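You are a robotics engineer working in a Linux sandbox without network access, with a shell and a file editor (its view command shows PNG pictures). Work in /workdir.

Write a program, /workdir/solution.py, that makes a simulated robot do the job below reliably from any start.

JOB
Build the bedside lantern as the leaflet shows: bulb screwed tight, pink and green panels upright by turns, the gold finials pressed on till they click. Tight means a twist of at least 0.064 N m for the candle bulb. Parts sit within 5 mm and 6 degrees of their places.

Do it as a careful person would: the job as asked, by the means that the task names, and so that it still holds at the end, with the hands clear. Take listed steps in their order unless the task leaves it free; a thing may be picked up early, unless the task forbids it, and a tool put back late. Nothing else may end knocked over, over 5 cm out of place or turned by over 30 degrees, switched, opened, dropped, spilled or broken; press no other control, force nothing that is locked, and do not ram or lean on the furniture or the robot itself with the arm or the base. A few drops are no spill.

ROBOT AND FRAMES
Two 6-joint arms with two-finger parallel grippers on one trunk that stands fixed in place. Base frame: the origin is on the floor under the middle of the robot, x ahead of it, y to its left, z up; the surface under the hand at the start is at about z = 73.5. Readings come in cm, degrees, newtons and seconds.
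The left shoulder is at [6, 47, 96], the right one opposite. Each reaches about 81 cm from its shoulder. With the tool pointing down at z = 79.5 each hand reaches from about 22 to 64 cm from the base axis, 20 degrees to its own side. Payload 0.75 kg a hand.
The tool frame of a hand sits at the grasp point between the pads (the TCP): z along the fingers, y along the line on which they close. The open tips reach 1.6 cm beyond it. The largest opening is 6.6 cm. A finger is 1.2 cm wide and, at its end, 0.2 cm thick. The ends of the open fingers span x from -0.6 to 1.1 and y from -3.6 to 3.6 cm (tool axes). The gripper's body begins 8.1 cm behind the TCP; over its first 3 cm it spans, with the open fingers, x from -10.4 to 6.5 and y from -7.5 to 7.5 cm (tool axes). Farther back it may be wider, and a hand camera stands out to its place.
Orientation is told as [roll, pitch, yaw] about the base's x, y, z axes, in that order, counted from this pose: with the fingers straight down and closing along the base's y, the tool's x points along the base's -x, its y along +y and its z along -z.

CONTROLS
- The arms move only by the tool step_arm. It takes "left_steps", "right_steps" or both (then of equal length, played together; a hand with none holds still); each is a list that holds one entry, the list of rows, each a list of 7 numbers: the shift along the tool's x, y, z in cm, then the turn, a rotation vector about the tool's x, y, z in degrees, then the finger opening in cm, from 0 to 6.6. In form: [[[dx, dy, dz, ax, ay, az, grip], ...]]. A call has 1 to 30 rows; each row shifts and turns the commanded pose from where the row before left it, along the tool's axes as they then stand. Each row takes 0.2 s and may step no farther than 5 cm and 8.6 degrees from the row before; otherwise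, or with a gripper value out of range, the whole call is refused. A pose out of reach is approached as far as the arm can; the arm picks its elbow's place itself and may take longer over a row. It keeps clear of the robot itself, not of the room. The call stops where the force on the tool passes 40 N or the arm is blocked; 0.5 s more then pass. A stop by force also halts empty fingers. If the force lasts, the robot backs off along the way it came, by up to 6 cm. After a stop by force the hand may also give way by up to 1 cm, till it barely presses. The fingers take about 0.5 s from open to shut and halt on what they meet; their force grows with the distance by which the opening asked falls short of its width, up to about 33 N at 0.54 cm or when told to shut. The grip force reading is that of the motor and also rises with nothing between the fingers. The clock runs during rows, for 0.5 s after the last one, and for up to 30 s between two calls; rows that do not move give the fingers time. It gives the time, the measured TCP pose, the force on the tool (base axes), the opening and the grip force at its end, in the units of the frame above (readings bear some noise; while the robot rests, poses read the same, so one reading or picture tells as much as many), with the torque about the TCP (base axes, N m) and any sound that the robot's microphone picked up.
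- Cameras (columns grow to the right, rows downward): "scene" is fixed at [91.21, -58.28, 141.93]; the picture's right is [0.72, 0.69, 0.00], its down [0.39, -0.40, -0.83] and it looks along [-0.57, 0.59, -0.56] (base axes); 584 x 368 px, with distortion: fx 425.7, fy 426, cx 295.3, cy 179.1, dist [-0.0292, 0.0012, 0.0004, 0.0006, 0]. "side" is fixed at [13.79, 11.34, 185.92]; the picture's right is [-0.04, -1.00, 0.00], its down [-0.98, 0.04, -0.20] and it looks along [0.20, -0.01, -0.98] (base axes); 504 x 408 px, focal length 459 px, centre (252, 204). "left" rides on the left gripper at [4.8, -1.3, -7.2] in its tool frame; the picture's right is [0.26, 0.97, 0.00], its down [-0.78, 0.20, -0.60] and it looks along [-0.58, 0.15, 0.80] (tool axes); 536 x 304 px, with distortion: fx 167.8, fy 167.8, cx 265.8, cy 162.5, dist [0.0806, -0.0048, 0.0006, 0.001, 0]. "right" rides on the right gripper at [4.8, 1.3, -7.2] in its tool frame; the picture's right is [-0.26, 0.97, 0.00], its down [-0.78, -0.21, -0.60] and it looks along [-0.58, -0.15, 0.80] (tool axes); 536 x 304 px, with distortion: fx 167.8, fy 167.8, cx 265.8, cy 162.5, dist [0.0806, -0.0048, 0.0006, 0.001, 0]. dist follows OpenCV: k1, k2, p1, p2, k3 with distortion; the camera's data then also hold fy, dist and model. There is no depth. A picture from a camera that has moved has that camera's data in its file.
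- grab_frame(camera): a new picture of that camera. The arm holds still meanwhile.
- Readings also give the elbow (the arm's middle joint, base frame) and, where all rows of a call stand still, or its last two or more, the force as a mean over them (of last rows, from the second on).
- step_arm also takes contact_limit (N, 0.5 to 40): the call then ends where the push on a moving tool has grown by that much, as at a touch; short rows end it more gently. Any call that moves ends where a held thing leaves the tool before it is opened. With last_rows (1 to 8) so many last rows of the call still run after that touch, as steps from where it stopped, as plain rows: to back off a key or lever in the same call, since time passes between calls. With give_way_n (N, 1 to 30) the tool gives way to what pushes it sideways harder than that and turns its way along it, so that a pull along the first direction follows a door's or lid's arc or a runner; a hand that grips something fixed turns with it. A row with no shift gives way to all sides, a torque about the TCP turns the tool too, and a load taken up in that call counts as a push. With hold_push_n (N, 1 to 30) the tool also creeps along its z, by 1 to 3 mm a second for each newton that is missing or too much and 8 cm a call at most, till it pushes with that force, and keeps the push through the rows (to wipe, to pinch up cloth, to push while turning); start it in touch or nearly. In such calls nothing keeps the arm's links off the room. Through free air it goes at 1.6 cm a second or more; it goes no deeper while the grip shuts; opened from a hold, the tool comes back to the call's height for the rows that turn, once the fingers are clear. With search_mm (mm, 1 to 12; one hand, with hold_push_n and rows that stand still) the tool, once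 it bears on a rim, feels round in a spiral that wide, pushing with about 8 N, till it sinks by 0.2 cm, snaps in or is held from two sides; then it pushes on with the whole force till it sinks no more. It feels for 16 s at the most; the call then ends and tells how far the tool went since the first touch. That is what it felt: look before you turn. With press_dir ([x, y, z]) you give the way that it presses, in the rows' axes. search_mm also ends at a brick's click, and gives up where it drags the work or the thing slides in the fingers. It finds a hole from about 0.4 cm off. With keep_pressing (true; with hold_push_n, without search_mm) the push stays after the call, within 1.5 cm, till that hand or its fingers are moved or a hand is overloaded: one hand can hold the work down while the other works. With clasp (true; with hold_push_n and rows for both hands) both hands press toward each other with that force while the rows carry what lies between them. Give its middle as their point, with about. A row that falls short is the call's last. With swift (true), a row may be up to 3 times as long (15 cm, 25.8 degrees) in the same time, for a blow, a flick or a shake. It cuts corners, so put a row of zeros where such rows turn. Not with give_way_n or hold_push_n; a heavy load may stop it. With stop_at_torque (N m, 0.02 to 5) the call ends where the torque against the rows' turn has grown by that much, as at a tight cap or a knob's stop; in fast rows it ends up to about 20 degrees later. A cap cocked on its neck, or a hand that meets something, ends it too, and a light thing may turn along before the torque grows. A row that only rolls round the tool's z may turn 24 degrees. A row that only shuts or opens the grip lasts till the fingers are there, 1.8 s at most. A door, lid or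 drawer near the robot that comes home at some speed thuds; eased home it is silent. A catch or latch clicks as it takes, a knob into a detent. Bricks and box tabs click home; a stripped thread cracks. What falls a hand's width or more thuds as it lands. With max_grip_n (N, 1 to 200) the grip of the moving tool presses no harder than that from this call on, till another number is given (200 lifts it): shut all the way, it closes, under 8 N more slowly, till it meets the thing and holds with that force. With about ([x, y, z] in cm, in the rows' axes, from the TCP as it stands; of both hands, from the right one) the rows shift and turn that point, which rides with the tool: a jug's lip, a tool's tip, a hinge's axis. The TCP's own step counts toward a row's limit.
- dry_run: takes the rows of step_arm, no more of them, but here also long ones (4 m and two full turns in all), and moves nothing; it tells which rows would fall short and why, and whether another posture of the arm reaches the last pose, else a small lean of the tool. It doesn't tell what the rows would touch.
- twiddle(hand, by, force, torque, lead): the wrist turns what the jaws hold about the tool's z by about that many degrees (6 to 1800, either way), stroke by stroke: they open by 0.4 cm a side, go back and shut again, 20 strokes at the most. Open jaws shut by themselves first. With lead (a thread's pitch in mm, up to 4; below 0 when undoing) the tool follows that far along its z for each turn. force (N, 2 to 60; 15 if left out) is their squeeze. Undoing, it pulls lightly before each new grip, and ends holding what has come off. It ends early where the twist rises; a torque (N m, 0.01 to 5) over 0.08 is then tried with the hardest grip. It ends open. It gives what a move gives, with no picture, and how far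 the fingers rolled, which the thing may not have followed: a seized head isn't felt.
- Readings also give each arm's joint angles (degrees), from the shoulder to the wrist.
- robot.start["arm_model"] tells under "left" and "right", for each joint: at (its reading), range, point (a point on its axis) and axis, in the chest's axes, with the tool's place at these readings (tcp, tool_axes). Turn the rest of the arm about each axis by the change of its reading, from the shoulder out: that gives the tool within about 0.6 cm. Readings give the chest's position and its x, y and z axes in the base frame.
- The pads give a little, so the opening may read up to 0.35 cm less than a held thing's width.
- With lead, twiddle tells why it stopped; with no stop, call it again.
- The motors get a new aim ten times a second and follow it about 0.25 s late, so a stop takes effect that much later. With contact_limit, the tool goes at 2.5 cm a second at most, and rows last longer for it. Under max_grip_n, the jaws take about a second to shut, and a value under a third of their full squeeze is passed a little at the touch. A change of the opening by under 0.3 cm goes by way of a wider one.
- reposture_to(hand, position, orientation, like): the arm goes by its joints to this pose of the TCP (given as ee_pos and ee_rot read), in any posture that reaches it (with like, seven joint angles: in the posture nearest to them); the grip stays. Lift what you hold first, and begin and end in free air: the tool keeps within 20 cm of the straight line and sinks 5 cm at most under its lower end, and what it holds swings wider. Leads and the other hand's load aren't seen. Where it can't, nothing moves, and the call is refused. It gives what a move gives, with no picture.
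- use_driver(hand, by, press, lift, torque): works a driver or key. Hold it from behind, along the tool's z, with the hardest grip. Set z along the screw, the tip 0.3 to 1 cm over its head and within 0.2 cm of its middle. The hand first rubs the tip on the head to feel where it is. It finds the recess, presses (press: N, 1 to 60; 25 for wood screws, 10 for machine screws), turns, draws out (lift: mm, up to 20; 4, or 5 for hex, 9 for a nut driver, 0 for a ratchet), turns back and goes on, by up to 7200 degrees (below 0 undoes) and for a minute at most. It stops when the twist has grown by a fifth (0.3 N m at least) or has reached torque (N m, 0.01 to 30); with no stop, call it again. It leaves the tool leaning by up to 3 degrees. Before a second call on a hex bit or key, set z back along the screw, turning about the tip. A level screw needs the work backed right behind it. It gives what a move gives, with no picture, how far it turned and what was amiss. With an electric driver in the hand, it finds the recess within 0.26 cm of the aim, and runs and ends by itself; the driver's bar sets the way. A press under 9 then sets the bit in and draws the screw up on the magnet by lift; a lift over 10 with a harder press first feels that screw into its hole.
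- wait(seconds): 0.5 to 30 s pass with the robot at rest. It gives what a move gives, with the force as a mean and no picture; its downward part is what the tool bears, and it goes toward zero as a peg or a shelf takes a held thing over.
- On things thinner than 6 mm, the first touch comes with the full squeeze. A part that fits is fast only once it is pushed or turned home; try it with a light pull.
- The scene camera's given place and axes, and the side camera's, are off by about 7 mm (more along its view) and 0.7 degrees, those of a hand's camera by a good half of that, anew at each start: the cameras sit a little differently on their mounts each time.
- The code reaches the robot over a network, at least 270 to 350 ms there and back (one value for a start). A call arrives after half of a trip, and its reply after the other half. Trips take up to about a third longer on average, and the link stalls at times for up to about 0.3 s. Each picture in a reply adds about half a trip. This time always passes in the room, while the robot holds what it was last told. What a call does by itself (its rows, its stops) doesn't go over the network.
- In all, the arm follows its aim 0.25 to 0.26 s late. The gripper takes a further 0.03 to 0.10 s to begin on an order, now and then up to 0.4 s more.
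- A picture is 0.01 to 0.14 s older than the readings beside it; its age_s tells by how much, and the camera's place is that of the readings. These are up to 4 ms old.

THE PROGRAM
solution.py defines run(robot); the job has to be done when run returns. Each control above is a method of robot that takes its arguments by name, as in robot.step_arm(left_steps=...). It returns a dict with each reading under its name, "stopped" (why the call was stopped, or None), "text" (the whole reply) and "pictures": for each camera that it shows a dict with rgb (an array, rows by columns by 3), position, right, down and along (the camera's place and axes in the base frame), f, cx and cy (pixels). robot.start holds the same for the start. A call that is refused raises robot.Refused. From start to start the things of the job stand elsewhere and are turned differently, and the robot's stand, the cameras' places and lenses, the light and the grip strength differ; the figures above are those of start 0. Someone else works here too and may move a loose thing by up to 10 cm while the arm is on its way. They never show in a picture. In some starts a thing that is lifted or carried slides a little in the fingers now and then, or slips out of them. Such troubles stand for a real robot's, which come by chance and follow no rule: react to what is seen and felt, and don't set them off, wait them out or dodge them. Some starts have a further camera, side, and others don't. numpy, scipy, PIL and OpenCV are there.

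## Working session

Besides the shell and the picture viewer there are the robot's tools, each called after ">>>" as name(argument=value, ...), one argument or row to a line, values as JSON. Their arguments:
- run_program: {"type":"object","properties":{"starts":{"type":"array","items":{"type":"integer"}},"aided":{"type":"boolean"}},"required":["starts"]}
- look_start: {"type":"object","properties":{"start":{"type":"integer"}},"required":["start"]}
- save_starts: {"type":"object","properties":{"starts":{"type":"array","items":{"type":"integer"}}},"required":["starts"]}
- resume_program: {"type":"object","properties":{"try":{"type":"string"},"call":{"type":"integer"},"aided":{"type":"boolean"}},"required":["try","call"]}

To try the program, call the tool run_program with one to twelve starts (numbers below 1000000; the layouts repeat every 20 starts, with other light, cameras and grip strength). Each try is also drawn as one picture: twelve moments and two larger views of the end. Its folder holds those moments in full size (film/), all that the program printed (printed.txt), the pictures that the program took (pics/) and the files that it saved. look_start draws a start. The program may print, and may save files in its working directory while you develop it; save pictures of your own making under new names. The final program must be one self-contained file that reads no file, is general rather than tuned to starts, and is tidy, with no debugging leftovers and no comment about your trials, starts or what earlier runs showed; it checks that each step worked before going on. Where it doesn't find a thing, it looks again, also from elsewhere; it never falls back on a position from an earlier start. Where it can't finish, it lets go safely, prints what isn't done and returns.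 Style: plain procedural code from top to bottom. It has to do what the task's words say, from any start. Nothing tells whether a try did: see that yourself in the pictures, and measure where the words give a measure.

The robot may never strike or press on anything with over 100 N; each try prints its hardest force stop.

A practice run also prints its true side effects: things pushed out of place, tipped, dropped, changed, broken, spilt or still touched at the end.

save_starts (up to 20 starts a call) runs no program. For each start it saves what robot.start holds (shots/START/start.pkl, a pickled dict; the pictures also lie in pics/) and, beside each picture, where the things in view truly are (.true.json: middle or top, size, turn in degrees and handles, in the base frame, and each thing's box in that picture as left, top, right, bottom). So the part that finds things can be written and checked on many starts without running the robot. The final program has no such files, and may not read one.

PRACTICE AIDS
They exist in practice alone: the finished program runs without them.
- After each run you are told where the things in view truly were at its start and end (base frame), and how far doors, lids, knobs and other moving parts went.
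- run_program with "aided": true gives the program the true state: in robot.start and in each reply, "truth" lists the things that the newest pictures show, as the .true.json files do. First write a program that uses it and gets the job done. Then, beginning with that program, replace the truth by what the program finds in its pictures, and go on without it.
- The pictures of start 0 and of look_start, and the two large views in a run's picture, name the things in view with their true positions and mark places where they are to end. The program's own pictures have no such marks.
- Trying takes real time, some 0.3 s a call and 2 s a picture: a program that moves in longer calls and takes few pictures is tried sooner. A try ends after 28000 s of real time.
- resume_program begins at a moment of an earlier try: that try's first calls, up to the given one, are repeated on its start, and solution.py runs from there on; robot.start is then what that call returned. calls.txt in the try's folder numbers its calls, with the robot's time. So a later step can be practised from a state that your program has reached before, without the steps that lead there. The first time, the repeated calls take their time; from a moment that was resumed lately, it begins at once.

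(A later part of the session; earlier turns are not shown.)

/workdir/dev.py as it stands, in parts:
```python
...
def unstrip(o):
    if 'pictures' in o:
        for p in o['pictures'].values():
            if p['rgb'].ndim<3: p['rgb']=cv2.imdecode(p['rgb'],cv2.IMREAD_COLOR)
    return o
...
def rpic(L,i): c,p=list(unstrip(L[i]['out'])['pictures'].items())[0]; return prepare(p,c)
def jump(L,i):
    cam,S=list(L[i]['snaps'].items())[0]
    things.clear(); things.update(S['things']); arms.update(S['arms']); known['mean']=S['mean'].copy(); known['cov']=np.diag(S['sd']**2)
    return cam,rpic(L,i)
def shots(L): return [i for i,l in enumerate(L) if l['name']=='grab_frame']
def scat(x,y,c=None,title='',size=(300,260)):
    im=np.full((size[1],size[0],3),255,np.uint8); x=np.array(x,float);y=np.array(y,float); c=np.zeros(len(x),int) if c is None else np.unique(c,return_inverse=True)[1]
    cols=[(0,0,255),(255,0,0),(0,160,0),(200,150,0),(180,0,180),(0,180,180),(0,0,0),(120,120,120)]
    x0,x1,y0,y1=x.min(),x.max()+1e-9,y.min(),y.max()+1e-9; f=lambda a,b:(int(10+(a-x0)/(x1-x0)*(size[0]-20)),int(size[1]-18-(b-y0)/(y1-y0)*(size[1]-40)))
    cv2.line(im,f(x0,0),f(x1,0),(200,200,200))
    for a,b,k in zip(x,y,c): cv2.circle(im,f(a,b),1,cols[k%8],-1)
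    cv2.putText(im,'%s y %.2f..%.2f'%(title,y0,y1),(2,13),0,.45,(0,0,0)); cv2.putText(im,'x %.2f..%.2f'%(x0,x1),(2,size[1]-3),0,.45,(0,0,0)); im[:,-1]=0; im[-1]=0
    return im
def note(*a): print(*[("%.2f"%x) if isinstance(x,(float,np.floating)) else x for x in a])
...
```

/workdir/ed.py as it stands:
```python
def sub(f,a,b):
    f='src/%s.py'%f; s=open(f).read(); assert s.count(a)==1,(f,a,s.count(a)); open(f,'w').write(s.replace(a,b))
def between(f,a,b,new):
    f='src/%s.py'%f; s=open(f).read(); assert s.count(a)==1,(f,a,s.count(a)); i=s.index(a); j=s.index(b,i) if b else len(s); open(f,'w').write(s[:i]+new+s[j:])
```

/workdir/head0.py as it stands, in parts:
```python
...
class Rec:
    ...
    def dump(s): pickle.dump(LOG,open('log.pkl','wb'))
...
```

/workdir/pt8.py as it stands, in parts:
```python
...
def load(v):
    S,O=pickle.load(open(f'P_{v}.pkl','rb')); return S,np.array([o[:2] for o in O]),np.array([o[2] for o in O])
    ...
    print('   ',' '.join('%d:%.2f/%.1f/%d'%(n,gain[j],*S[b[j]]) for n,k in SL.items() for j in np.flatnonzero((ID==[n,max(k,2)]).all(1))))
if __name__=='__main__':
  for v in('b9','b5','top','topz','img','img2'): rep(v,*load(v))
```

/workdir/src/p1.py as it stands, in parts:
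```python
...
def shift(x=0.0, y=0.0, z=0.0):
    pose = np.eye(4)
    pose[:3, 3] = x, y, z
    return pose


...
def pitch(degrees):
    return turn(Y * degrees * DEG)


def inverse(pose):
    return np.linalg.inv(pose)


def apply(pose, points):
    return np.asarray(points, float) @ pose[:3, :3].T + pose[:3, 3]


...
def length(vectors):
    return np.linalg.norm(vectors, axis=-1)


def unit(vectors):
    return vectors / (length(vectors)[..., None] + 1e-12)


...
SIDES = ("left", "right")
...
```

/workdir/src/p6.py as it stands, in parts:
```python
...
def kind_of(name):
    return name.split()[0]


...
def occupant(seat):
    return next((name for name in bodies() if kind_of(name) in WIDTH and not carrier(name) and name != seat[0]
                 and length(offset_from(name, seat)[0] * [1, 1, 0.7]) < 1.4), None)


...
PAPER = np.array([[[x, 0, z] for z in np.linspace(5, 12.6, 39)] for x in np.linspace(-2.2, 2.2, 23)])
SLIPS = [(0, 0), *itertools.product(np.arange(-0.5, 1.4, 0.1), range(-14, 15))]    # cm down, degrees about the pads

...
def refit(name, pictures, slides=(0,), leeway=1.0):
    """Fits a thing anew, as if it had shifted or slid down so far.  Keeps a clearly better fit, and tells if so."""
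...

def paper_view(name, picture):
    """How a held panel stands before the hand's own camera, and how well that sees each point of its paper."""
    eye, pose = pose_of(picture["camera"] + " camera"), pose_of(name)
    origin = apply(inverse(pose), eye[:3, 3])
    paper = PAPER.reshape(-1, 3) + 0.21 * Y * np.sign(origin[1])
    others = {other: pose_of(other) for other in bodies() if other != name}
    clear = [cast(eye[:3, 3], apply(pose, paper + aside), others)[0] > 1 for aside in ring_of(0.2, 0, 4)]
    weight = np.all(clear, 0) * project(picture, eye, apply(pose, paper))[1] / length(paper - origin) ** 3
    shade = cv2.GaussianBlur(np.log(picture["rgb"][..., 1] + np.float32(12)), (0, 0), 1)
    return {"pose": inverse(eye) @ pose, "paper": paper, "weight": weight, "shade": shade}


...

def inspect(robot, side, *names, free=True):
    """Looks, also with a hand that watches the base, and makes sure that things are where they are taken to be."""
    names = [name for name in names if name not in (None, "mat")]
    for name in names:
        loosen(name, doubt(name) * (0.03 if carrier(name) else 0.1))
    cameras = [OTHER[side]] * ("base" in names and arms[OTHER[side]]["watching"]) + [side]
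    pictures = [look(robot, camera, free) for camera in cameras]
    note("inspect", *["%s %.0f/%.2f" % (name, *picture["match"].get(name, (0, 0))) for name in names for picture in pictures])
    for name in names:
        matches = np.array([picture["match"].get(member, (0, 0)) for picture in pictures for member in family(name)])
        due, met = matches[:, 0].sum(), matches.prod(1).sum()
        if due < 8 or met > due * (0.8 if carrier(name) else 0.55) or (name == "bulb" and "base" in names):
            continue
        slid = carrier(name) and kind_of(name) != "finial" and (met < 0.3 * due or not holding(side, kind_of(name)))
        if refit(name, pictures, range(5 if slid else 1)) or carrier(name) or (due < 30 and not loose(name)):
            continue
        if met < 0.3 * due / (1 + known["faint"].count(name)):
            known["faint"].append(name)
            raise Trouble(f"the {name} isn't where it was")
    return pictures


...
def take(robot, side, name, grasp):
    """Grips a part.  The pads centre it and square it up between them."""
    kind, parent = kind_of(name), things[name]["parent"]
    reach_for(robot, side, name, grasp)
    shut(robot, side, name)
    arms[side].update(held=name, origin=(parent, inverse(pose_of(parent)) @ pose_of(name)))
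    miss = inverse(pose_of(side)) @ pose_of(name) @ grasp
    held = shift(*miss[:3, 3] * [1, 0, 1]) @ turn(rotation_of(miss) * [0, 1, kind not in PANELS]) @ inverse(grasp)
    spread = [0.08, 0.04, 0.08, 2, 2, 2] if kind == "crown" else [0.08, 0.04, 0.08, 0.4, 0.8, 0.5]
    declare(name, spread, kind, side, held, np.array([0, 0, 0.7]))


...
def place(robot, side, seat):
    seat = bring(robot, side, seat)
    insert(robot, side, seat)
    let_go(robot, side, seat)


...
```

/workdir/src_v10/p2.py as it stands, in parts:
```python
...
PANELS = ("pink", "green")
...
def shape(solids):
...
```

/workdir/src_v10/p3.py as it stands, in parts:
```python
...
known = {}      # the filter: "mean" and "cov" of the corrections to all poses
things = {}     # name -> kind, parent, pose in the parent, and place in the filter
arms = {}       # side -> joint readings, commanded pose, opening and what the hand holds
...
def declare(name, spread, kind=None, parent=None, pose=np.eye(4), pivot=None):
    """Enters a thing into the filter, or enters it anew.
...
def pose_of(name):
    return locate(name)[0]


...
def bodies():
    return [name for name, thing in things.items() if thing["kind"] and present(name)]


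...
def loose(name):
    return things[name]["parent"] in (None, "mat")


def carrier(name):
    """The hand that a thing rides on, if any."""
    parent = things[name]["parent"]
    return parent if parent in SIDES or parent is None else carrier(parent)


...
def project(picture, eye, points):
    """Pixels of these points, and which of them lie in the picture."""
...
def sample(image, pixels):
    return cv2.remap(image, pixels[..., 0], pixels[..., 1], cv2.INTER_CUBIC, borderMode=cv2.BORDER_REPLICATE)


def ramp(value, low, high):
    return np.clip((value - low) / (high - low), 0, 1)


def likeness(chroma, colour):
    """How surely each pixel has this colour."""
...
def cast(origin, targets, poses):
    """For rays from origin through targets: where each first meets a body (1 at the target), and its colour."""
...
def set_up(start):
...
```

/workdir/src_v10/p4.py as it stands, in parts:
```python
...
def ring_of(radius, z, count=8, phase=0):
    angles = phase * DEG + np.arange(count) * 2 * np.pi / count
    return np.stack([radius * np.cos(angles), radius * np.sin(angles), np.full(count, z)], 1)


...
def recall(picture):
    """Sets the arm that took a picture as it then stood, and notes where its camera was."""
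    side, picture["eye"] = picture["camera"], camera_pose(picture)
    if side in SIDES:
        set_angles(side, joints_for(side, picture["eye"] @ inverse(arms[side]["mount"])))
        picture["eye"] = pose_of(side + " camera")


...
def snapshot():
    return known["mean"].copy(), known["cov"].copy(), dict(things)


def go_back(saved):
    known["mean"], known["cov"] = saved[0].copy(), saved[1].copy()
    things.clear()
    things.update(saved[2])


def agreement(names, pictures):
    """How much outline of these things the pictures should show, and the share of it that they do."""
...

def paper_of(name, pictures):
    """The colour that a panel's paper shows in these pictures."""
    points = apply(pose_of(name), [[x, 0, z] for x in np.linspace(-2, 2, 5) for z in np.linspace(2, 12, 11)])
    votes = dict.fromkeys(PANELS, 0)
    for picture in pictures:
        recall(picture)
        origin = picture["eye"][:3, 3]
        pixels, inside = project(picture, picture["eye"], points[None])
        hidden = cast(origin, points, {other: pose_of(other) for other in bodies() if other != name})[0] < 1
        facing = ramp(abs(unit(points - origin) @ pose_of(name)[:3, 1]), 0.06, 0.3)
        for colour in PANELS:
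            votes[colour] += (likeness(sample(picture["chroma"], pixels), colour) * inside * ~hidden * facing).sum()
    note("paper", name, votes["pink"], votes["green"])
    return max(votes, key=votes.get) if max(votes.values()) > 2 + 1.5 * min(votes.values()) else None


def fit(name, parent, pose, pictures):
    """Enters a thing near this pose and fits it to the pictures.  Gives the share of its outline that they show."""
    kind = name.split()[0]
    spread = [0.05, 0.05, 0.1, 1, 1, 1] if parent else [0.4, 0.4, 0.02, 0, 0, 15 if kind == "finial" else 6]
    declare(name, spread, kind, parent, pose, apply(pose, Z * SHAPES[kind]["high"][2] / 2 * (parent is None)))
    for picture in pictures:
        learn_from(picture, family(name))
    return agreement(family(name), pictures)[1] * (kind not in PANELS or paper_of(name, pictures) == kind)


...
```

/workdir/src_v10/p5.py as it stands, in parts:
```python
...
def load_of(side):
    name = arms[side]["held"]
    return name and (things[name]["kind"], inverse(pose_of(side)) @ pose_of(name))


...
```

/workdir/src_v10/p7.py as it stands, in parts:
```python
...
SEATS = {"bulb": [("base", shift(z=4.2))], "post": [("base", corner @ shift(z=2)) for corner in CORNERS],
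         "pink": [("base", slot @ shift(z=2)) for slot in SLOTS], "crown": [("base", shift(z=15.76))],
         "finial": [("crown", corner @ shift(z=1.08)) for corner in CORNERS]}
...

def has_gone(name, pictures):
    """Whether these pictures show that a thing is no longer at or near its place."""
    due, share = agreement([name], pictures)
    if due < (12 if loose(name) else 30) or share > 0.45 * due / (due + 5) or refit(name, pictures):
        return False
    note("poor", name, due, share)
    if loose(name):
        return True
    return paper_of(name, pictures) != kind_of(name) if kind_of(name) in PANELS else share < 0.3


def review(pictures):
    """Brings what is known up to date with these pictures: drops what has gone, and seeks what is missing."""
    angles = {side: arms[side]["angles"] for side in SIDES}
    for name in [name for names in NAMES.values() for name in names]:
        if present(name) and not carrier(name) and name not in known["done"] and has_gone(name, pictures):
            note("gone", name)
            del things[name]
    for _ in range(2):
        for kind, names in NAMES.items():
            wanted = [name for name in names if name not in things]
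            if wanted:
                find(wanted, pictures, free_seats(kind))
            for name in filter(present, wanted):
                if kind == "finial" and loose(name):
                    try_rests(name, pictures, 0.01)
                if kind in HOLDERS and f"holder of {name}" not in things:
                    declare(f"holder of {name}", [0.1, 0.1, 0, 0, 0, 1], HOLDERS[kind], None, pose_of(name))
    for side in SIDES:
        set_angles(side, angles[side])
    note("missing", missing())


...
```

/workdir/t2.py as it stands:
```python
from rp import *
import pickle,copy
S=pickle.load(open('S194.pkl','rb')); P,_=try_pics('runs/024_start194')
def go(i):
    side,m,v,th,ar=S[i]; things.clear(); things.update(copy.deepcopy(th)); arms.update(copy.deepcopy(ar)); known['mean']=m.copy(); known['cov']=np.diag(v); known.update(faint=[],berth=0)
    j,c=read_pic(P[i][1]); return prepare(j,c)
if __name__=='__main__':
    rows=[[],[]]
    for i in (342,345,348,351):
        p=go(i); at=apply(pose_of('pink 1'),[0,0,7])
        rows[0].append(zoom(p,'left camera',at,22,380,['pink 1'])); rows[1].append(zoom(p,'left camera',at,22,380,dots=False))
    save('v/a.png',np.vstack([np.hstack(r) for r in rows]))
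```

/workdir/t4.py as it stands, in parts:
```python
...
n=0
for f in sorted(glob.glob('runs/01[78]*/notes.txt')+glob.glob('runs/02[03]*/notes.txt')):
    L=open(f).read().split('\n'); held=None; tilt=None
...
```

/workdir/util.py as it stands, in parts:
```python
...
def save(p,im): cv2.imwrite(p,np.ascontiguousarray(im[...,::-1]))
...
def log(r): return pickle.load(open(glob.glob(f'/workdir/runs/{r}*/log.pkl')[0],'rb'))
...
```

```bash
cd /workdir && python - <<'E'
from ed import *
between('p6','def paper_view(name, picture):','def inspect(robot','''def hold(side, name, pose):
    """Enters a part as held in this pose, told in the tool frame."""
    spread = [0.08, 0.04, 0.08, 2, 2, 2] if name == "crown" else [0.08, 0.04, 0.08, 0.4, 0.8, 0.5]
    declare(name, spread, kind_of(name), side, pose, 0.7 * Z)


def paper_view(name, picture):
    """How the hand's own camera sees a held panel: the points of its paper, and how well it sees each."""
    side = picture["camera"]
    eye, pose = pose_of(side + " camera"), pose_of(name)
    origin = apply(inverse(pose), eye[:3, 3])
    paper = PAPER.reshape(-1, 3) + 0.21 * Y * np.sign(origin[1])
    others = {other: pose_of(other) for other in bodies() if other != name}
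    clear = [cast(eye[:3, 3], apply(pose, paper + aside), others)[0] > 1 for aside in ring_of(0.2, 0, 4)]
    weight = np.all(clear, 0) * project(picture, eye, apply(pose, paper))[1] / length(paper - origin) ** 3
    shade = cv2.GaussianBlur(np.log(picture["rgb"][..., 1] + np.float32(12)), (0, 0), 1)
    return {"held": load_of(side)[1], "seen": inverse(eye) @ pose, "paper": paper, "weight": weight, "shade": shade,
            "slip": 0}


def follow_print(name, picture):
    """Compares the print on a held panel with its first picture, and so follows how it slips between the pads."""
    side, now = picture["camera"], paper_view(name, picture)
    first = arms[side]["print"] = arms[side]["print"] or now
    weight, pads = first["weight"] * (now["weight"] > 0) + 1e-12, apply(inverse(first["held"]), 0.9 * Z)
    slips = [shift(*pads) @ pitch(swing) @ shift(*-pads - slide * Z) for slide, swing in SLIPS]
    pixels = project(picture, np.eye(4), np.array([apply(first["seen"] @ slip, first["paper"]) for slip in slips]))[0]
    prints = np.vstack([sample(first["shade"], pixels[:1]), sample(now["shade"], pixels)]).reshape(-1, *PAPER.shape[:2])
    prints = (prints - uniform_filter(prints, (1, 9, 9), mode="nearest")).reshape(len(prints), -1)
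    prints = unit((prints - np.average(prints, 1, weight)[:, None]) * np.sqrt(weight))
    scores = prints[1:] @ prints[0] - 0.01 * abs(SLIPS[:, 1])
    note("print", name, scores[first["slip"]], scores.max(), SLIPS[np.argmax(scores)])
    if scores.max() > max(0.45, scores[first["slip"]] + 0.15):
        first["slip"] = np.argmax(scores)
        hold(side, name, first["held"] @ slips[first["slip"]])


''')
sub('p6','''SLIPS = [(0, 0), *itertools.product(np.arange(-0.5, 1.4, 0.1), range(-14, 15))]    # cm down, degrees about the pads''',
'''SLIPS = np.array([(0, 0), *itertools.product(np.arange(-0.5, 1.4, 0.1), range(-14, 15))])     # cm down, degrees swung''')
sub('p6','''        due, met = matches[:, 0].sum(), matches.prod(1).sum()
''','''        due, met = matches[:, 0].sum(), matches.prod(1).sum()
        if carrier(name) and kind_of(name) in PANELS:      # seen edge-on or from afar, its outline only tells a slide
            follow_print(name, pictures[-1])
            if met < 0.8 * due:
                refit(name, pictures, (-0.5, 0.5, 1), 0.15)
            continue
''')
sub('p6','''    arms[side].update(held=name, origin=(parent, inverse(pose_of(parent)) @ pose_of(name)))''','''    arms[side].update(held=name, origin=(parent, inverse(pose_of(parent)) @ pose_of(name)), print=None)''')
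sub('p6','''    spread = [0.08, 0.04, 0.08, 2, 2, 2] if kind == "crown" else [0.08, 0.04, 0.08, 0.4, 0.8, 0.5]
    declare(name, spread, kind, side, held, np.array([0, 0, 0.7]))
''','''    hold(side, name, held)
''')
E
cat > ev1.py <<'E'
# the new held-panel logic on recorded pictures
from dev import *
import dev,copy
N=[]
dev.note=lambda *a:N.append(a)
part=int(sys.argv[1]); out=[]
for f in sorted(glob.glob('runs/01[789]_*/log.pkl')+glob.glob('runs/02[03]_*/log.pkl'))[part::2]:
    L=pickle.load(open(f,'rb')); unstrip(L[0]['out']); set_up(L[0]['out']); seq=None
    for i in shots(L):
        if not L[i].get('snaps'): continue
        cam,S=list(L[i]['snaps'].items())[0]; side=cam.split()[0]
        held=[(s,S['arms'][s]['held']) for s in SIDES if S['arms'][s]['held']]
        if not held or kind_of(held[0][1]) not in PANELS: seq=None; continue
        if held[0][0]!=side: continue
        name=held[0][1]; S=copy.deepcopy(S); L[i]['snaps']={cam:S}; _,p=jump(L,i); pics=[p]
        if L[i-1]['name']=='grab_frame': pics=[rpic(L,i-1),p]; pics[0]['match']=list(L[i-1]['snaps'].values())[0]['match']
        p['match']=S['match']
        known['cov']=np.diag(np.minimum(np.diag(known['cov']),.03**2))
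        if seq is None: seq=dict(run=f[5:-8],name=name,pr=None,ev=[],first=load_of(side)[1]); out.append(seq); cur=seq['first']
        hold(side,name,cur); arms[side]['print']=seq['pr']; N.clear(); a=cur
        follow_print(name,p); b=load_of(side)[1]; seq['pr']=arms[side]['print']
        due,share=agreement([name],pics); acc=share*(due+5)<.8*due and refit(name,pics,(-.5,.5,1),.15)
        cur=load_of(side)[1]; d=inverse(seq['first'])@cur
        seq['ev'].append((i,N[0][2:],not np.allclose(a,b),acc,share,d[:3,3],[x[3] for x in N[1:]]))
for s in out: del s['pr']
pickle.dump(out,open(f'ev{part}.pkl','wb'))
E
time (OMP_NUM_THREADS=1 python ev1.py 0 & OMP_NUM_THREADS=1 python ev1.py 1; wait)
cat > ev2.py <<'E'
import pickle,numpy as np
np.set_printoptions(precision=1,suppress=True)
out=sorted(pickle.load(open('ev0.pkl','rb'))+pickle.load(open('ev1.pkl','rb')),key=lambda s:s['run'])
for s in out:
    t=['%d:%s%s %.2f>%.2f foot %+.1f %+.1f'%(k,'P'*e[2],'O'*bool(e[3]),*(e[1][:2] if e[2] else (e[4],max(e[6]))),e[5][0],e[5][2]) for k,e in enumerate(s['ev']) if e[2] or e[3]]
    if t: print(s['run'][1:3]+'/'+s['run'][9:],s['name'],' | '.join(t))
print(len(out))
E
python ev2.py
```

```text
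17/85 pink 2 1:P 0.78>0.94 foot -0.0 -0.6
17/96 green 3 2:O 0.72>0.88 foot -0.1 -0.6
17/97 pink 3 0:O 0.54>0.67 foot +0.0 -0.5 | 1:O 0.58>0.72 foot +0.0 +0.0
17/97 green 2 1:O 0.72>0.85 foot +0.1 -0.5
18/112 pink 3 0:O 0.70>0.82 foot +0.0 +0.4
18/112 pink 2 0:O 0.51>0.64 foot +0.1 +0.4
20/134 pink 3 7:P 0.23>0.48 foot -1.6 -0.1
20/143 green 1 1:O 0.75>0.87 foot +0.0 -0.5
20/143 green 2 1:O 0.68>0.80 foot -0.2 -0.8
23/161 pink 1 2:P 0.67>0.84 foot +0.0 -1.0
23/167 pink 3 2:P 0.61>0.80 foot +0.2 -0.9
23/167 pink 2 3:O 0.52>0.66 foot +0.0 +0.5
382
real	3m21.841s
user	5m36.717s
sys	0m21.085s
```

```bash
cd /workdir && python - <<'E'
from ed import *
sub('p6','refit(name, pictures, (-0.5, 0.5, 1), 0.15)','refit(name, pictures, (0.5, 1), 0.15)')
import pickle,numpy as np
np.set_printoptions(precision=1,suppress=True)
out=pickle.load(open('ev0.pkl','rb'))+pickle.load(open('ev1.pkl','rb'))
for s in out:
    if (s['run'][9:],s['name']) in(('134','pink 3'),('85','green 1'),('85','green 2')) and len(s['ev'])>5: print(s['run'],s['name'],['%.2f>%.2f %s'%e[1] for e in s['ev']])
g=np.array([e[1][1]-e[1][0] for s in out for e in s['ev'][1:]]); print(np.sort(g)[-14:].round(2).tolist())
E
cat > t5.py <<'E'
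from t2 import *
import dev
dev.note=lambda *a:print('%.2f>%.2f'%a[2:4],a[4],end=' | ')
pr=None
for i in sorted(S):
    if i<338 or i>463 or S[i][0]!='right': continue
    p=go(i)
    if pr is None: cur=load_of('right')[1]
    hold('right','pink 1',cur); arms['right']['print']=pr; t=time.time(); print(i,end=' '); follow_print('pink 1',p); pr=arms['right']['print']; cur=load_of('right')[1]
    print('adopted',SLIPS[pr['slip']],'%.2fs'%(time.time()-t))
E
python t5.py
```

```text
020_start134 pink 3 ['1.00>1.00 [0. 0.]', '0.96>0.97 [-0.1  0. ]', '0.96>0.97 [-0.1  0. ]', '0.96>0.97 [-0.1  0. ]', '0.98>0.98 [0. 0.]', '0.98>0.98 [0. 0.]', '0.96>0.96 [0. 0.]']
020_start134 pink 3 ['1.00>1.00 [0. 0.]', '0.69>0.69 [0. 0.]', '0.73>0.73 [0. 0.]', '0.70>0.70 [0. 0.]', '0.70>0.71 [0.1 0. ]', '0.60>0.62 [0.1 1. ]', '0.52>0.67 [-0.  3.]', '0.23>0.48 [0.2 7. ]', '0.42>0.56 [ 0.2 10. ]']
[0.09, 0.11, 0.11, 0.11, 0.12, 0.13, 0.13, 0.14, 0.14, 0.14, 0.16, 0.17, 0.19, 0.25]
338 1.00>1.00 [0. 0.] | adopted [0. 0.] 0.20s
343 0.77>0.77 [0. 0.] | adopted [0. 0.] 0.08s
346 0.78>0.78 [0. 0.] | adopted [0. 0.] 0.08s
349 0.82>0.82 [0. 0.] | adopted [0. 0.] 0.08s
352 0.78>0.78 [0. 0.] | adopted [0. 0.] 0.09s
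362 0.79>0.82 [-0. -1.] | adopted [0. 0.] 0.09s
373 0.34>0.67 [ 0.1 -5. ] | adopted [ 0.1 -5. ] 0.08s
376 0.57>0.58 [-0. -3.] | adopted [ 0.1 -5. ] 0.08s
385 0.67>0.69 [-0. -3.] | adopted [ 0.1 -5. ] 0.09s
388 0.65>0.67 [-0. -3.] | adopted [ 0.1 -5. ] 0.09s
391 0.70>0.71 [-0. -4.] | adopted [ 0.1 -5. ] 0.08s
402 0.64>0.68 [-0. -3.] | adopted [ 0.1 -5. ] 0.08s
405 0.49>0.52 [ 0.1 -3. ] | adopted [ 0.1 -5. ] 0.09s
416 0.25>0.48 [1.1 0. ] | adopted [1.1 0. ] 0.08s
426 -0.28>0.65 [-0. -2.] | adopted [-0. -2.] 0.08s
429 0.63>0.63 [-0. -2.] | adopted [-0. -2.] 0.11s
439 0.56>0.59 [-0.1  0. ] | adopted [-0. -2.] 0.09s
442 0.62>0.64 [-0.1  0. ] | adopted [-0. -2.] 0.08s
452 0.48>0.61 [0.1 0. ] | adopted [-0. -2.] 0.08s
```

```bash
cd /workdir && cat > sl1.py <<'E'
from dev import *
import dev,copy,re
dev.note=lambda *a:None
def paper(name,pictures):
    points = apply(pose_of(name), [[x, 0, z] for x in np.linspace(-2, 2, 5) for z in np.linspace(2, 12, 11)])
    v=np.zeros(3); per=[]
    for picture in pictures:
        recall(picture); origin = picture["eye"][:3, 3]
        pixels, inside = project(picture, picture["eye"], points[None])
        hidden = cast(origin, points, {other: pose_of(other) for other in bodies() if other != name})[0] < 1
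        w = ramp(abs(unit(points - origin) @ pose_of(name)[:3, 1]), 0.06, 0.3)*inside*~hidden
        c=sample(picture["chroma"], pixels); v+=[(likeness(c,k)*w).sum() for k in PANELS]+[w.sum()]
    return v
def stats(name,pics):
    sv=snapshot(); d,s=agreement([name],pics); v=paper(name,pics); k=PANELS.index(kind_of(name)); g=has_gone(name,pics); s2=agreement([name],pics)[1]; go_back(sv)
    return d,s,s2,v[k],v[1-k],v[2],g
if __name__=='__main__':
  out=[]
  for f in sorted(glob.glob('runs/018_*/log.pkl')+glob.glob('runs/02[03]_*/log.pkl'))[int(sys.argv[1])::2]:
    L=pickle.load(open(f,'rb')); unstrip(L[0]['out']); set_up(L[0]['out']); sh=shots(L)
    for l in open(f[:-7]+'notes.txt'):
        m=re.match(r"\[(\d+) \S+ sits \[\('(pink|green)",l)
        if not m: continue
        idx=[i for i in sh if i<=int(m[1])][-4:]; L[idx[-1]]['snaps']=copy.deepcopy(L[idx[-1]]['snaps']); jump(L,idx[-1]); known['cov']=np.diag(np.minimum(np.diag(known['cov']),.06**2))
        pics=[rpic(L,i) for i in idx]
        for seat in SEATS['pink']:
            n=occupant(seat)
            if n: out.append((f[5:-8],m[2],n,1,*stats(n,pics)))
            else:
                for k in PANELS:
                    declare(k+' 9',[.06,.06,.05,1.5,1.5,1.5],k,'base',seat[1]); out.append((f[5:-8],m[2],k+' 9',0,*stats(k+' 9',pics))); del things[k+' 9']
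  pickle.dump(out,open(f'sl{sys.argv[1]}.pkl','wb'))
E
time (OMP_NUM_THREADS=1 python sl1.py 0 & OMP_NUM_THREADS=1 python sl1.py 1; wait)
cat > sl2.py <<'E'
from dev import *
o=pickle.load(open('sl0.pkl','rb'))+pickle.load(open('sl1.pkl','rb'))
A=np.array([x[3:] for x in o],float); kind=np.array([kind_of(x[2]) for x in o]); t=A[:,0]==1
print(len(A),'true gone',A[t,7].sum(),'of',t.sum(),'phantom kept',[(1-A[~t&(kind==k),7]).sum() for k in PANELS],'of',(~t).sum()/2)
fr=A[:,4]/(A[:,6]+1e-9)
for k in PANELS:
    for u in (t,~t):
        m=u&(kind==k); print(k,'true' if u is t else 'phan','frac',np.percentile(fr[m],[0,2,10,50,90,98,100]),'share',np.percentile(A[m,2],[0,10,50,90,100]),'vis',np.percentile(A[m,6],[0,10,50]))
save('v/a.png',np.hstack([scat(np.r_[fr[kind==k],0,1],np.r_[A[kind==k,2],0,1],np.r_[A[kind==k,0],2,2],k+': share vs paper fraction',(500,400)) for k in PANELS]))
E
python sl2.py
```

```text
540 true gone 0.0 of 324 phantom kept [np.float64(108.0), np.float64(2.0)] of 108.0
pink true frac [0.77 0.8  0.85 0.92 0.97 0.99 1.  ] share [0.39 0.61 0.84 0.93 0.95] vis [ 1.28 20.47 90.26]
pink phan frac [0.06 0.09 0.15 0.23 0.46 0.61 0.66] share [0.14 0.19 0.33 0.44 0.56] vis [ 43.58  69.24 120.23]
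green true frac [0.03 0.12 0.23 0.62 0.89 0.94 0.96] share [0.29 0.83 0.9  0.94 0.95] vis [ 41.74  69.32 120.61]
green phan frac [0.   0.   0.   0.   0.   0.   0.01] share [0.08 0.12 0.27 0.37 0.44] vis [ 43.58  69.24 120.23]
real	1m44.525s
user	3m23.459s
sys	0m1.814s
```

View /workdir/v/a.png

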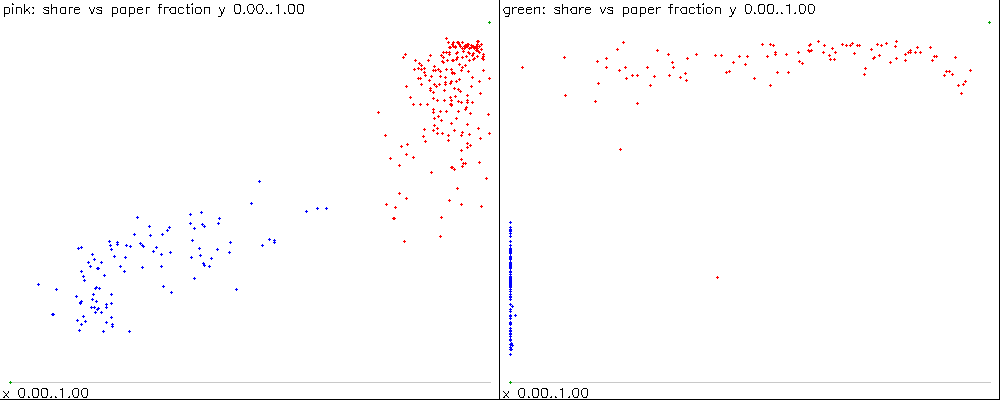

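```bash
cd /workdir && python - <<'E'
from ed import *
between('p4','def paper_of(name, pictures):','def fit(name','''def shows_paper(name, pictures, least=0.0):
    """Whether a panel's paper has its own colour in these pictures, on at least this share of what is in view."""
    points = apply(pose_of(name), [[x, 0, z] for x in np.linspace(-2, 2, 5) for z in np.linspace(2, 12, 11)])
    votes, in_view = dict.fromkeys(PANELS, 0), 0
    for picture in pictures:
        recall(picture)
        origin = picture["eye"][:3, 3]
        pixels, inside = project(picture, picture["eye"], points[None])
        hidden = cast(origin, points, {other: pose_of(other) for other in bodies() if other != name})[0] < 1
        weight = inside * ~hidden * ramp(abs(unit(points - origin) @ pose_of(name)[:3, 1]), 0.06, 0.3)
        in_view += weight.sum()
        for colour in PANELS:
            votes[colour] += (likeness(sample(picture["chroma"], pixels), colour) * weight).sum()
    note("paper", name, votes["pink"], votes["green"], in_view)
    return votes.pop(things[name]["kind"]) > max(2 + 1.5 * sum(votes.values()), least * in_view)


''')
sub('p4','(kind not in PANELS or paper_of(name, pictures) == kind)','(kind not in PANELS or shows_paper(name, pictures))')
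between('p7','def has_gone(name, pictures):','def review','''def has_gone(name, pictures):
    """Whether these pictures show that a thing is no longer at or near its place."""
    due, share = agreement([name], pictures)
    enough, fair = (12, 0.45) if loose(name) else (30, 0.52)
    if due < enough or share > fair * due / (due + 5) or refit(name, pictures):
        return False
    note("poor", name, due, share)
    if kind_of(name) in PANELS and not loose(name):     # the red base shows partly pink through an empty slot
        return not shows_paper(name, pictures, 0.68 * (kind_of(name) == "pink"))
    return loose(name) or share < 0.3


''')
E
grep -n paper_of src/*.py; time (OMP_NUM_THREADS=1 python sl1.py 0 & OMP_NUM_THREADS=1 python sl1.py 1; wait); python sl2.py | head -1; python - <<'E'
import pickle
o=pickle.load(open('/workdir/sl0.pkl','rb'))+pickle.load(open('/workdir/sl1.pkl','rb'))
for x in o:
    if (x[3]==1 and x[5]<.52) or (x[3]==0 and not x[-1]): print(x[:4],['%.2f'%v for v in x[4:]])
E
```

```text
540 true gone 0.0 of 324 phantom kept [np.float64(2.0), np.float64(0.0)] of 108.0
('018_start103', 'green', 'pink 2', 1) ['81.73', '0.45', '0.80', '31.43', '0.00', '39.22', '0.00']
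('020_start132', 'green', 'pink 3', 1) ['73.76', '0.41', '0.62', '27.75', '0.00', '30.95', '0.00']
('020_start134', 'pink', 'pink 3', 1) ['134.45', '0.49', '0.89', '120.81', '0.00', '153.89', '0.00']
('020_start134', 'green', 'pink 3', 1) ['134.07', '0.51', '0.51', '125.67', '0.00', '152.13', '0.00']
('023_start162', 'pink', 'pink 2', 1) ['127.92', '0.39', '0.58', '119.66', '0.00', '145.63', '0.00']
('023_start162', 'green', 'pink 3', 1) ['71.29', '0.49', '0.49', '25.88', '0.00', '26.37', '0.00']
('018_start118', 'pink', 'pink 3', 1) ['81.54', '0.45', '0.83', '57.10', '0.00', '71.50', '0.00']
('018_start118', 'green', 'pink 3', 1) ['82.34', '0.49', '0.84', '56.58', '0.00', '70.50', '0.00']
('020_start137', 'pink', 'pink 3', 1) ['124.80', '0.46', '0.77', '122.02', '0.00', '135.64', '0.00']
('020_start137', 'green', 'pink 3', 1) ['124.30', '0.50', '0.51', '121.00', '0.00', '132.00', '0.00']
('020_start148', 'pink', 'pink 9', 0) ['98.19', '0.49', '0.51', '28.87', '0.00', '57.34', '0.00']
('023_start164', 'green', 'green 2', 1) ['109.41', '0.29', '0.94', '28.26', '14.74', '65.31', '0.00']
('023_start168', 'pink', 'pink 9', 0) ['108.76', '0.56', '0.55', '33.57', '0.00', '64.63', '0.00']
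('023_start170', 'green', 'pink 2', 1) ['41.08', '0.49', '0.48', '14.94', '0.00', '15.87', '0.00']
real	1m42.730s
user	3m20.078s
sys	0m1.437s
```

```bash
cd /workdir
cat > t6.py <<'E'
import glob,re,numpy as np,collections
n=collections.Counter(); tries=collections.defaultdict(list)
for f in sorted(glob.glob('runs/01[78]*/notes.txt')+glob.glob('runs/02[03]*/notes.txt')):
    L=open(f).read().split('\n'); held=None; cand=None; hv=0
    for k,l in enumerate(L):
        if m:=re.search(r'\] plan \S+ (left|right) (\w+ ?\d?) ',l): cand=m[2].strip()
        if '] opening' in l: held=cand; t0=int(l[1:].split()[0]); ent=0; low=False
        if '] lower' in l and not low: ent+=1
        low='] lower' in l
        if '] placed' in l and held: tries[held.split()[0]].append((ent,f[5:-10],held))
        if '] placed' in l or 'stroke' in l: held=None
        if (m:=re.search(r'^\[(\d+).*again (\w+ ?\d?) (\d\.\d\d) (\d\.\d\d) \[(.*)\]',l)) and m[2].strip()==held and held.split()[0] in('post','bulb','crown'):
            n[held.split()[0]]+=1
            if float(m[4])>=float(m[3])+.12: print(f[6:8]+'/'+f[14:-10],held,'+%d'%(int(m[1])-t0),'entries',ent,m[3],m[4],np.round([float(x) for x in m[5].split()],2)[[0,2,4]])
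print(n)
for k,v in tries.items(): print(k,np.bincount([x[0] for x in v]),[x[1][1:3]+'/'+x[1][9:] for x in v if x[0]>2])
E
python t6.py
```

```text
17/96 bulb +2 entries 0 0.48 0.68 [-0.09  0.2   1.99]
18/115 bulb +2 entries 0 0.44 0.64 [ 0.04  0.21 -3.33]
20/135 bulb +2 entries 0 0.52 0.81 [-0.03  0.31 -3.06]
20/138 bulb +2 entries 0 0.44 0.77 [-0.04  0.33 -2.51]
20/139 bulb +2 entries 0 0.61 0.75 [-0.06  0.23 -0.12]
20/143 post 6 +2 entries 0 0.63 0.75 [ 0.04 -0.07  0.84]
23/162 bulb +2 entries 0 0.60 0.80 [-0.04  0.32 -3.54]
23/165 bulb +2 entries 0 0.45 0.58 [ 0.01 -0.29  3.  ]
23/168 bulb +2 entries 0 0.52 0.64 [-0.05  0.1  -0.61]
23/168 post 6 +2 entries 0 0.60 0.73 [-0.24 -0.17  1.48]
23/168 post 1 +2 entries 0 0.38 0.50 [-0.36  1.1  -0.05]
23/168 post 2 +9 entries 0 0.52 0.65 [-0.11  0.26  1.39]
23/168 post 5 +2 entries 0 0.40 0.53 [-0.17  0.33  2.64]
23/171 bulb +2 entries 0 0.40 0.62 [-0.11  0.21  1.52]
Counter({'post': 617, 'bulb': 44, 'crown': 5})
bulb [ 0 48] []
post [  0 286   2] []
pink [  0 162  12   1   5] ['17/85', '18/118', '20/134', '20/134', '20/140', '23/171']
green [  0 138   7   3   1] ['17/85', '20/133', '20/139', '23/164']
crown [ 0 48] []
finial [  0 114 185   1   0   0   0   0   0   0   1] ['17/93', '20/143']
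```

```bash
cd /workdir && cat > t7.py <<'E'
import glob,re,sys
for a in sys.argv[1:]:
    r,s=a.split('/'); L=open(f'runs/0{r}_start{s}/notes.txt').read().split('\n'); buf=[]
    for l in L:
        if '] plan' in l: buf=[]; ent=0; low=False
        buf.append(l)
        if '] square' in l: ent+=1
        if re.search(r'\] placed (pink|green)',l) and ent>2:
            print('==',a,re.sub(r'^\[.*?\] ','',buf[0]))
            for k,x in enumerate(buf):
                if '] hover' in x: print('  hov',re.sub(r'\s+',' ',re.search(r'hover (\[.*?\] \S+)',x)[1]),end='')
                if '] square' in x: print(' sq',re.sub(r'\s+',' ',x.split('square ')[1]),end='')
                if '] lower' in x and '] lower' not in buf[k+1]: print(' low',re.sub(r'\s+',' ',x.split('lower ')[1]))
E
python t7.py 23/171 20/140 18/118 20/134 20/133 20/139 23/164 | cut -c1-170
```

```text
== 23/171 plan 0.73 left pink 2  0.00
  hov [-0.02 0.07 2.52] 0.14 sq [-0.14 0.01 1.6 ] [ 8.1 -11.5 -0.8] low 0.80 [-0.32 0.26 1.49] [ 1.9 -2.8 14.9]
  hov [0.25 0.01 2.33] 0.88 sq [-0.01 0.07 1.65] [ 6.4 -10.9 0. ] low 0.80 [-0.18 0.19 1.49] [ 2.6 -3.7 13.9]
  hov [0.18 0.04 2.43] 0.82 sq [ 0.01 -0.07 1.67] [ 6.9 -9.6 -0.9] low -0.26 [-0. -0.03 -0. ] [ 1.2 -1.2 8.4]
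== 20/140 plan 1.54 left pink 3  10.00
  hov [-0.12 -0.07 2.57] 0.17 sq [0.13 0.03 1.59] [-3.1 3.5 0.1] low 0.80 [ 0.06 -0.37 1.49] [ 6.3 -9. 14.6]
  hov [ 0.04 -0.08 2.32] 0.23 sq [-0.06 0.03 1.7 ] [-5.2 5.7 -0.7] low 0.80 [ 0.02 -0.34 1.48] [ 5.4 -8.4 14.5]
  hov [0.01 0.13 2.17] 0.33 sq [-0. 0.05 1.8 ] [-8.7 13.4 -2.1] low 0.80 [ 0.04 -0.26 1.51] [ 4.5 -7.1 11.3]
  hov [-0.08 0.05 2.51] 0.35 sq [0. 0.1 1.74] [-5.4 7.7 -0.9] low -0.20 [0.09 0.03 0.05] [ 1.3 -2.6 6.3]
== 18/118 plan 4.14 left pink 3 relay 0.00
  hov [ 0.02 -0.07 2.74] 0.09 sq [ 0. -0.1 1.7] [ 7.9 -14.5 0.1] low 0.80 [-0.27 -0.24 1.55] [ 4.1 -4.5 15.1]
  hov [ 0.1 -0.02 2.43] 0.23 sq [-0.01 -0.05 1.83] [ 7.5 -13.5 0. ] low 0.80 [-0.12 -0.33 1.54] [ 2.1 -3.6 13.6]
  hov [0.11 0.08 2.61] 0.55 sq [-0.1 0.03 1.76] [ 7.4 -12.8 0.7] low 0.80 [-0.28 -0.26 1.58] [ 2.3 -5.3 14.1]
  hov [-0.03 0.02 2.47] 0.16 sq [-0.12 0.02 1.76] [ 7. -13.5 -0.3] low -0.31 [-0.16 -0.14 0.11] [ 2.9 -7.4 10.9]
== 20/134 plan 4.53 left pink 3 relay 0.00
  hov [0.07 0.12 2.57] 0.32 sq [0.1 0.03 1.66] [ 7.4 -11. -0.2] low 0.80 [-0.2 -0.3 1.52] [ 3.1 -3.4 13.9]
  hov [-0.04 -0.05 2.57] 0.21 sq [ 0.04 -0. 1.65] [ 7.3 -10.1 -0.4] low 0.80 [-0.17 -0.36 1.59] [ 2.4 -2. 13. ]
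  hov [ 0.07 -0.02 2.64] 0.42 sq [-0.06 0.07 1.67] [ 7. -10.6 -1.1] low 0.80 [-0.24 -0.32 1.6 ] [ 2.8 -3.9 16.2]
  hov [ 0.08 -0.05 2.57] 0.24 sq [-0. 0.08 1.63] [ 8. -10.8 -0.5] low -0.28 [-0.12 -0.09 0.17] [-3.3 4.1 7.4]
== 20/134 plan 1.75 right pink 3  28.00
  hov [0.96 0.4 2.26] 2.34  hov [-0.06 -0.11 2.39] 0.07 sq [ 0.15 -0.36 1.69] [-2.8 -9.4 0.3] low 0.80 [ 0.67 -0.07 1.57] [6.5 4. 9.4]
  hov [-0.21 -0.1 2.53] 1.22 sq [ 0.18 -0.38 1.64] [ -4.1 -11.1 -1.2] low 0.80 [ 0.63 -0.19 1.5 ] [ 5.2 3.6 10. ]
  hov [-0.22 -0.08 2.38] 0.58 sq [ 0.16 -0.47 1.62] [ -4.5 -13.5 -0.9] low 0.80 [ 0.77 -0.15 1.6 ] [ 7.7 3.8 10.9]
  hov [-3.14 -1.19 2.8 ] 12.94  hov [ 0.03 -0.02 2.32] 0.38 sq [-0.12 -0.02 1.74] [-5.4 -7.6 0. ] low -0.23 [0.05 0.12 0.18] [0.3 2.2 4.8]
== 20/133 plan 0.92 left green 3  0.00
  hov [0.11 0.15 2.38] 0.25 sq [-0.01 0.1 1.69] [ 2.2 -8.1 -0.7] low 0.80 [ 0.06 -0.37 1.52] [-0.7 -1.2 15.4]
  hov [-0.02 -0.08 2.52] 0.77 sq [ 0.01 -0.01 1.67] [ 1.2 -4.4 -0.4] low 0.80 [ 0.07 -0.47 1.5 ] [ 0.7 -0.1 15.3]
  hov [-0.08 -0.11 2.61] 1.01 sq [-0.1 -0.08 1.68] [ 3.1 -7.1 -1.3] low -0.29 [ 0.02 -0.18 0.07] [ 0.3 -2.6 10.9]
== 20/139 plan 0.91 left green 2  10.00
  hov [ 0.14 -0.05 2.52] 0.24 sq [-0.06 0.02 1.91] [-7.1 8.3 -1.4] low 1.10 [-0.16 -0.27 1.86] [ 2.9 -2.4 12.6]
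  hov [-0.09 -0. 2.57] 0.17 sq [-0.05 0.02 1.87] [ 8. -10.2 -0.7] low 1.10 [-0.03 -0.23 1.82] [ 1. -0.4 10.6]
  hov [0.02 0.1 2.41] 0.25 sq [-0.07 0.05 1.97] [ 7.6 -9.8 -0.3] low 1.10 [-0.03 -0.22 1.79] [ 4.2 -2.8 12.3]
  hov [-0.22 0.12 2.6 ] 0.83 sq [-0.02 -0.04 1.67] [ 5.8 -8.6 -1.9] low -0.28 [ 0.05 0.01 -0.11] [-1.1 1.5 2.8]
== 23/164 plan 1.24 left green 2  20.00
  hov [-0.15 -0.11 2.37] 0.32 sq [-0.05 0.01 1.64] [-4.7 12. -0.2] low 0.80 [-0.44 0.21 1.58] [ 0. 0.7 10. ]
  hov [ 0.35 -0.2 2.17] 1.08  hov [-0.14 -0.1 2.39] 0.36 sq [-0.08 0.04 1.65] [-2.3 6.4 -0.9] low 0.80 [-0.43 0.29 1.63] [ 3. -6.7 12.7]
  hov [ 0.43 -0.12 2.21] 1.64  hov [-0.08 0.11 2.5 ] 0.06 sq [ 0.01 -0. 1.67] [-5.5 12.4 -1.6] low -0.33 [-0.23 0.21 0.14] [ 1.2 -3.5 8.1]
```

>>> save_starts(
  starts=[200,201,202,203,204,205,206,207,208,209,210,211,212,213,214,215,216,217,218,219],
)

```text
shots/200: start.pkl, pics/000_scene.true.json, pics/000_right.true.json, pics/000_left.true.json, pics/000_side.true.json
shots/201: start.pkl, pics/000_scene.true.json, pics/000_right.true.json, pics/000_left.true.json, pics/000_side.true.json
shots/202: start.pkl, pics/000_scene.true.json, pics/000_right.true.json, pics/000_left.true.json, pics/000_side.true.json
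shots/203: start.pkl, pics/000_scene.true.json, pics/000_right.true.json, pics/000_left.true.json, pics/000_side.true.json
shots/204: start.pkl, pics/000_scene.true.json, pics/000_right.true.json, pics/000_left.true.json, pics/000_side.true.json
shots/205: start.pkl, pics/000_scene.true.json, pics/000_right.true.json, pics/000_left.true.json, pics/000_side.true.json
shots/206: start.pkl, pics/000_scene.true.json, pics/000_right.true.json, pics/000_left.true.json, pics/000_side.true.json
shots/207: start.pkl, pics/000_scene.true.json, pics/000_right.true.json, pics/000_left.true.json, pics/000_side.true.json
shots/208: start.pkl, pics/000_scene.true.json, pics/000_right.true.json, pics/000_left.true.json, pics/000_side.true.json
shots/209: start.pkl, pics/000_scene.true.json, pics/000_right.true.json, pics/000_left.true.json, pics/000_side.true.json
shots/210: start.pkl, pics/000_scene.true.json, pics/000_right.true.json, pics/000_left.true.json, pics/000_side.true.json
shots/211: start.pkl, pics/000_scene.true.json, pics/000_right.true.json, pics/000_left.true.json, pics/000_side.true.json
shots/212: start.pkl, pics/000_scene.true.json, pics/000_right.true.json, pics/000_left.true.json, pics/000_side.true.json
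shots/213: start.pkl, pics/000_scene.true.json, pics/000_right.true.json, pics/000_left.true.json, pics/000_side.true.json
shots/214: start.pkl, pics/000_scene.true.json, pics/000_right.true.json, pics/000_left.true.json, pics/000_side.true.json
shots/215: start.pkl, pics/000_scene.true.json, pics/000_right.true.json, pics/000_left.true.json, pics/000_side.true.json
shots/216: start.pkl, pics/000_scene.true.json, pics/000_right.true.json, pics/000_left.true.json, pics/000_side.true.json
shots/217: start.pkl, pics/000_scene.true.json, pics/000_right.true.json, pics/000_left.true.json, pics/000_side.true.json
shots/218: start.pkl, pics/000_scene.true.json, pics/000_right.true.json, pics/000_left.true.json, pics/000_side.true.json
shots/219: start.pkl, pics/000_scene.true.json, pics/000_right.true.json, pics/000_left.true.json, pics/000_side.true.json
```

>>> save_starts(
  starts=[220,221,222,223,224,225,226,227,228,229,230,231,232,233,234,235,236,237,238,239],
)

```text
shots/220: start.pkl, pics/000_scene.true.json, pics/000_right.true.json, pics/000_left.true.json, pics/000_side.true.json
shots/221: start.pkl, pics/000_scene.true.json, pics/000_right.true.json, pics/000_left.true.json, pics/000_side.true.json
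shots/222: start.pkl, pics/000_scene.true.json, pics/000_right.true.json, pics/000_left.true.json, pics/000_side.true.json
shots/223: start.pkl, pics/000_scene.true.json, pics/000_right.true.json, pics/000_left.true.json, pics/000_side.true.json
shots/224: start.pkl, pics/000_scene.true.json, pics/000_right.true.json, pics/000_left.true.json, pics/000_side.true.json
shots/225: start.pkl, pics/000_scene.true.json, pics/000_right.true.json, pics/000_left.true.json, pics/000_side.true.json
shots/226: start.pkl, pics/000_scene.true.json, pics/000_right.true.json, pics/000_left.true.json, pics/000_side.true.json
shots/227: start.pkl, pics/000_scene.true.json, pics/000_right.true.json, pics/000_left.true.json, pics/000_side.true.json
shots/228: start.pkl, pics/000_scene.true.json, pics/000_right.true.json, pics/000_left.true.json, pics/000_side.true.json
shots/229: start.pkl, pics/000_scene.true.json, pics/000_right.true.json, pics/000_left.true.json, pics/000_side.true.json
shots/230: start.pkl, pics/000_scene.true.json, pics/000_right.true.json, pics/000_left.true.json, pics/000_side.true.json
shots/231: start.pkl, pics/000_scene.true.json, pics/000_right.true.json, pics/000_left.true.json, pics/000_side.true.json
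shots/232: start.pkl, pics/000_scene.true.json, pics/000_right.true.json, pics/000_left.true.json, pics/000_side.true.json
shots/233: start.pkl, pics/000_scene.true.json, pics/000_right.true.json, pics/000_left.true.json, pics/000_side.true.json
shots/234: start.pkl, pics/000_scene.true.json, pics/000_right.true.json, pics/000_left.true.json, pics/000_side.true.json
shots/235: start.pkl, pics/000_scene.true.json, pics/000_right.true.json, pics/000_left.true.json, pics/000_side.true.json
shots/236: start.pkl, pics/000_scene.true.json, pics/000_right.true.json, pics/000_left.true.json, pics/000_side.true.json
shots/237: start.pkl, pics/000_scene.true.json, pics/000_right.true.json, pics/000_left.true.json, pics/000_side.true.json
shots/238: start.pkl, pics/000_scene.true.json, pics/000_right.true.json, pics/000_left.true.json, pics/000_side.true.json
shots/239: start.pkl, pics/000_scene.true.json, pics/000_right.true.json, pics/000_left.true.json, pics/000_side.true.json
```

>>> save_starts(
  starts=[240,241,242,243,244,245,246,247,248,249,250,251,252,253,254,255,256,257,258,259],
)

```text
shots/240: start.pkl, pics/000_scene.true.json, pics/000_right.true.json, pics/000_left.true.json, pics/000_side.true.json
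shots/241: start.pkl, pics/000_scene.true.json, pics/000_right.true.json, pics/000_left.true.json, pics/000_side.true.json
shots/242: start.pkl, pics/000_scene.true.json, pics/000_right.true.json, pics/000_left.true.json, pics/000_side.true.json
shots/243: start.pkl, pics/000_scene.true.json, pics/000_right.true.json, pics/000_left.true.json, pics/000_side.true.json
shots/244: start.pkl, pics/000_scene.true.json, pics/000_right.true.json, pics/000_left.true.json, pics/000_side.true.json
shots/245: start.pkl, pics/000_scene.true.json, pics/000_right.true.json, pics/000_left.true.json, pics/000_side.true.json
shots/246: start.pkl, pics/000_scene.true.json, pics/000_right.true.json, pics/000_left.true.json, pics/000_side.true.json
shots/247: start.pkl, pics/000_scene.true.json, pics/000_right.true.json, pics/000_left.true.json, pics/000_side.true.json
shots/248: start.pkl, pics/000_scene.true.json, pics/000_right.true.json, pics/000_left.true.json, pics/000_side.true.json
shots/249: start.pkl, pics/000_scene.true.json, pics/000_right.true.json, pics/000_left.true.json, pics/000_side.true.json
shots/250: start.pkl, pics/000_scene.true.json, pics/000_right.true.json, pics/000_left.true.json, pics/000_side.true.json
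shots/251: start.pkl, pics/000_scene.true.json, pics/000_right.true.json, pics/000_left.true.json, pics/000_side.true.json
shots/252: start.pkl, pics/000_scene.true.json, pics/000_right.true.json, pics/000_left.true.json, pics/000_side.true.json
shots/253: start.pkl, pics/000_scene.true.json, pics/000_right.true.json, pics/000_left.true.json, pics/000_side.true.json
shots/254: start.pkl, pics/000_scene.true.json, pics/000_right.true.json, pics/000_left.true.json, pics/000_side.true.json
shots/255: start.pkl, pics/000_scene.true.json, pics/000_right.true.json, pics/000_left.true.json, pics/000_side.true.json
shots/256: start.pkl, pics/000_scene.true.json, pics/000_right.true.json, pics/000_left.true.json, pics/000_side.true.json
shots/257: start.pkl, pics/000_scene.true.json, pics/000_right.true.json, pics/000_left.true.json, pics/000_side.true.json
shots/258: start.pkl, pics/000_scene.true.json, pics/000_right.true.json, pics/000_left.true.json, pics/000_side.true.json
shots/259: start.pkl, pics/000_scene.true.json, pics/000_right.true.json, pics/000_left.true.json, pics/000_side.true.json
```

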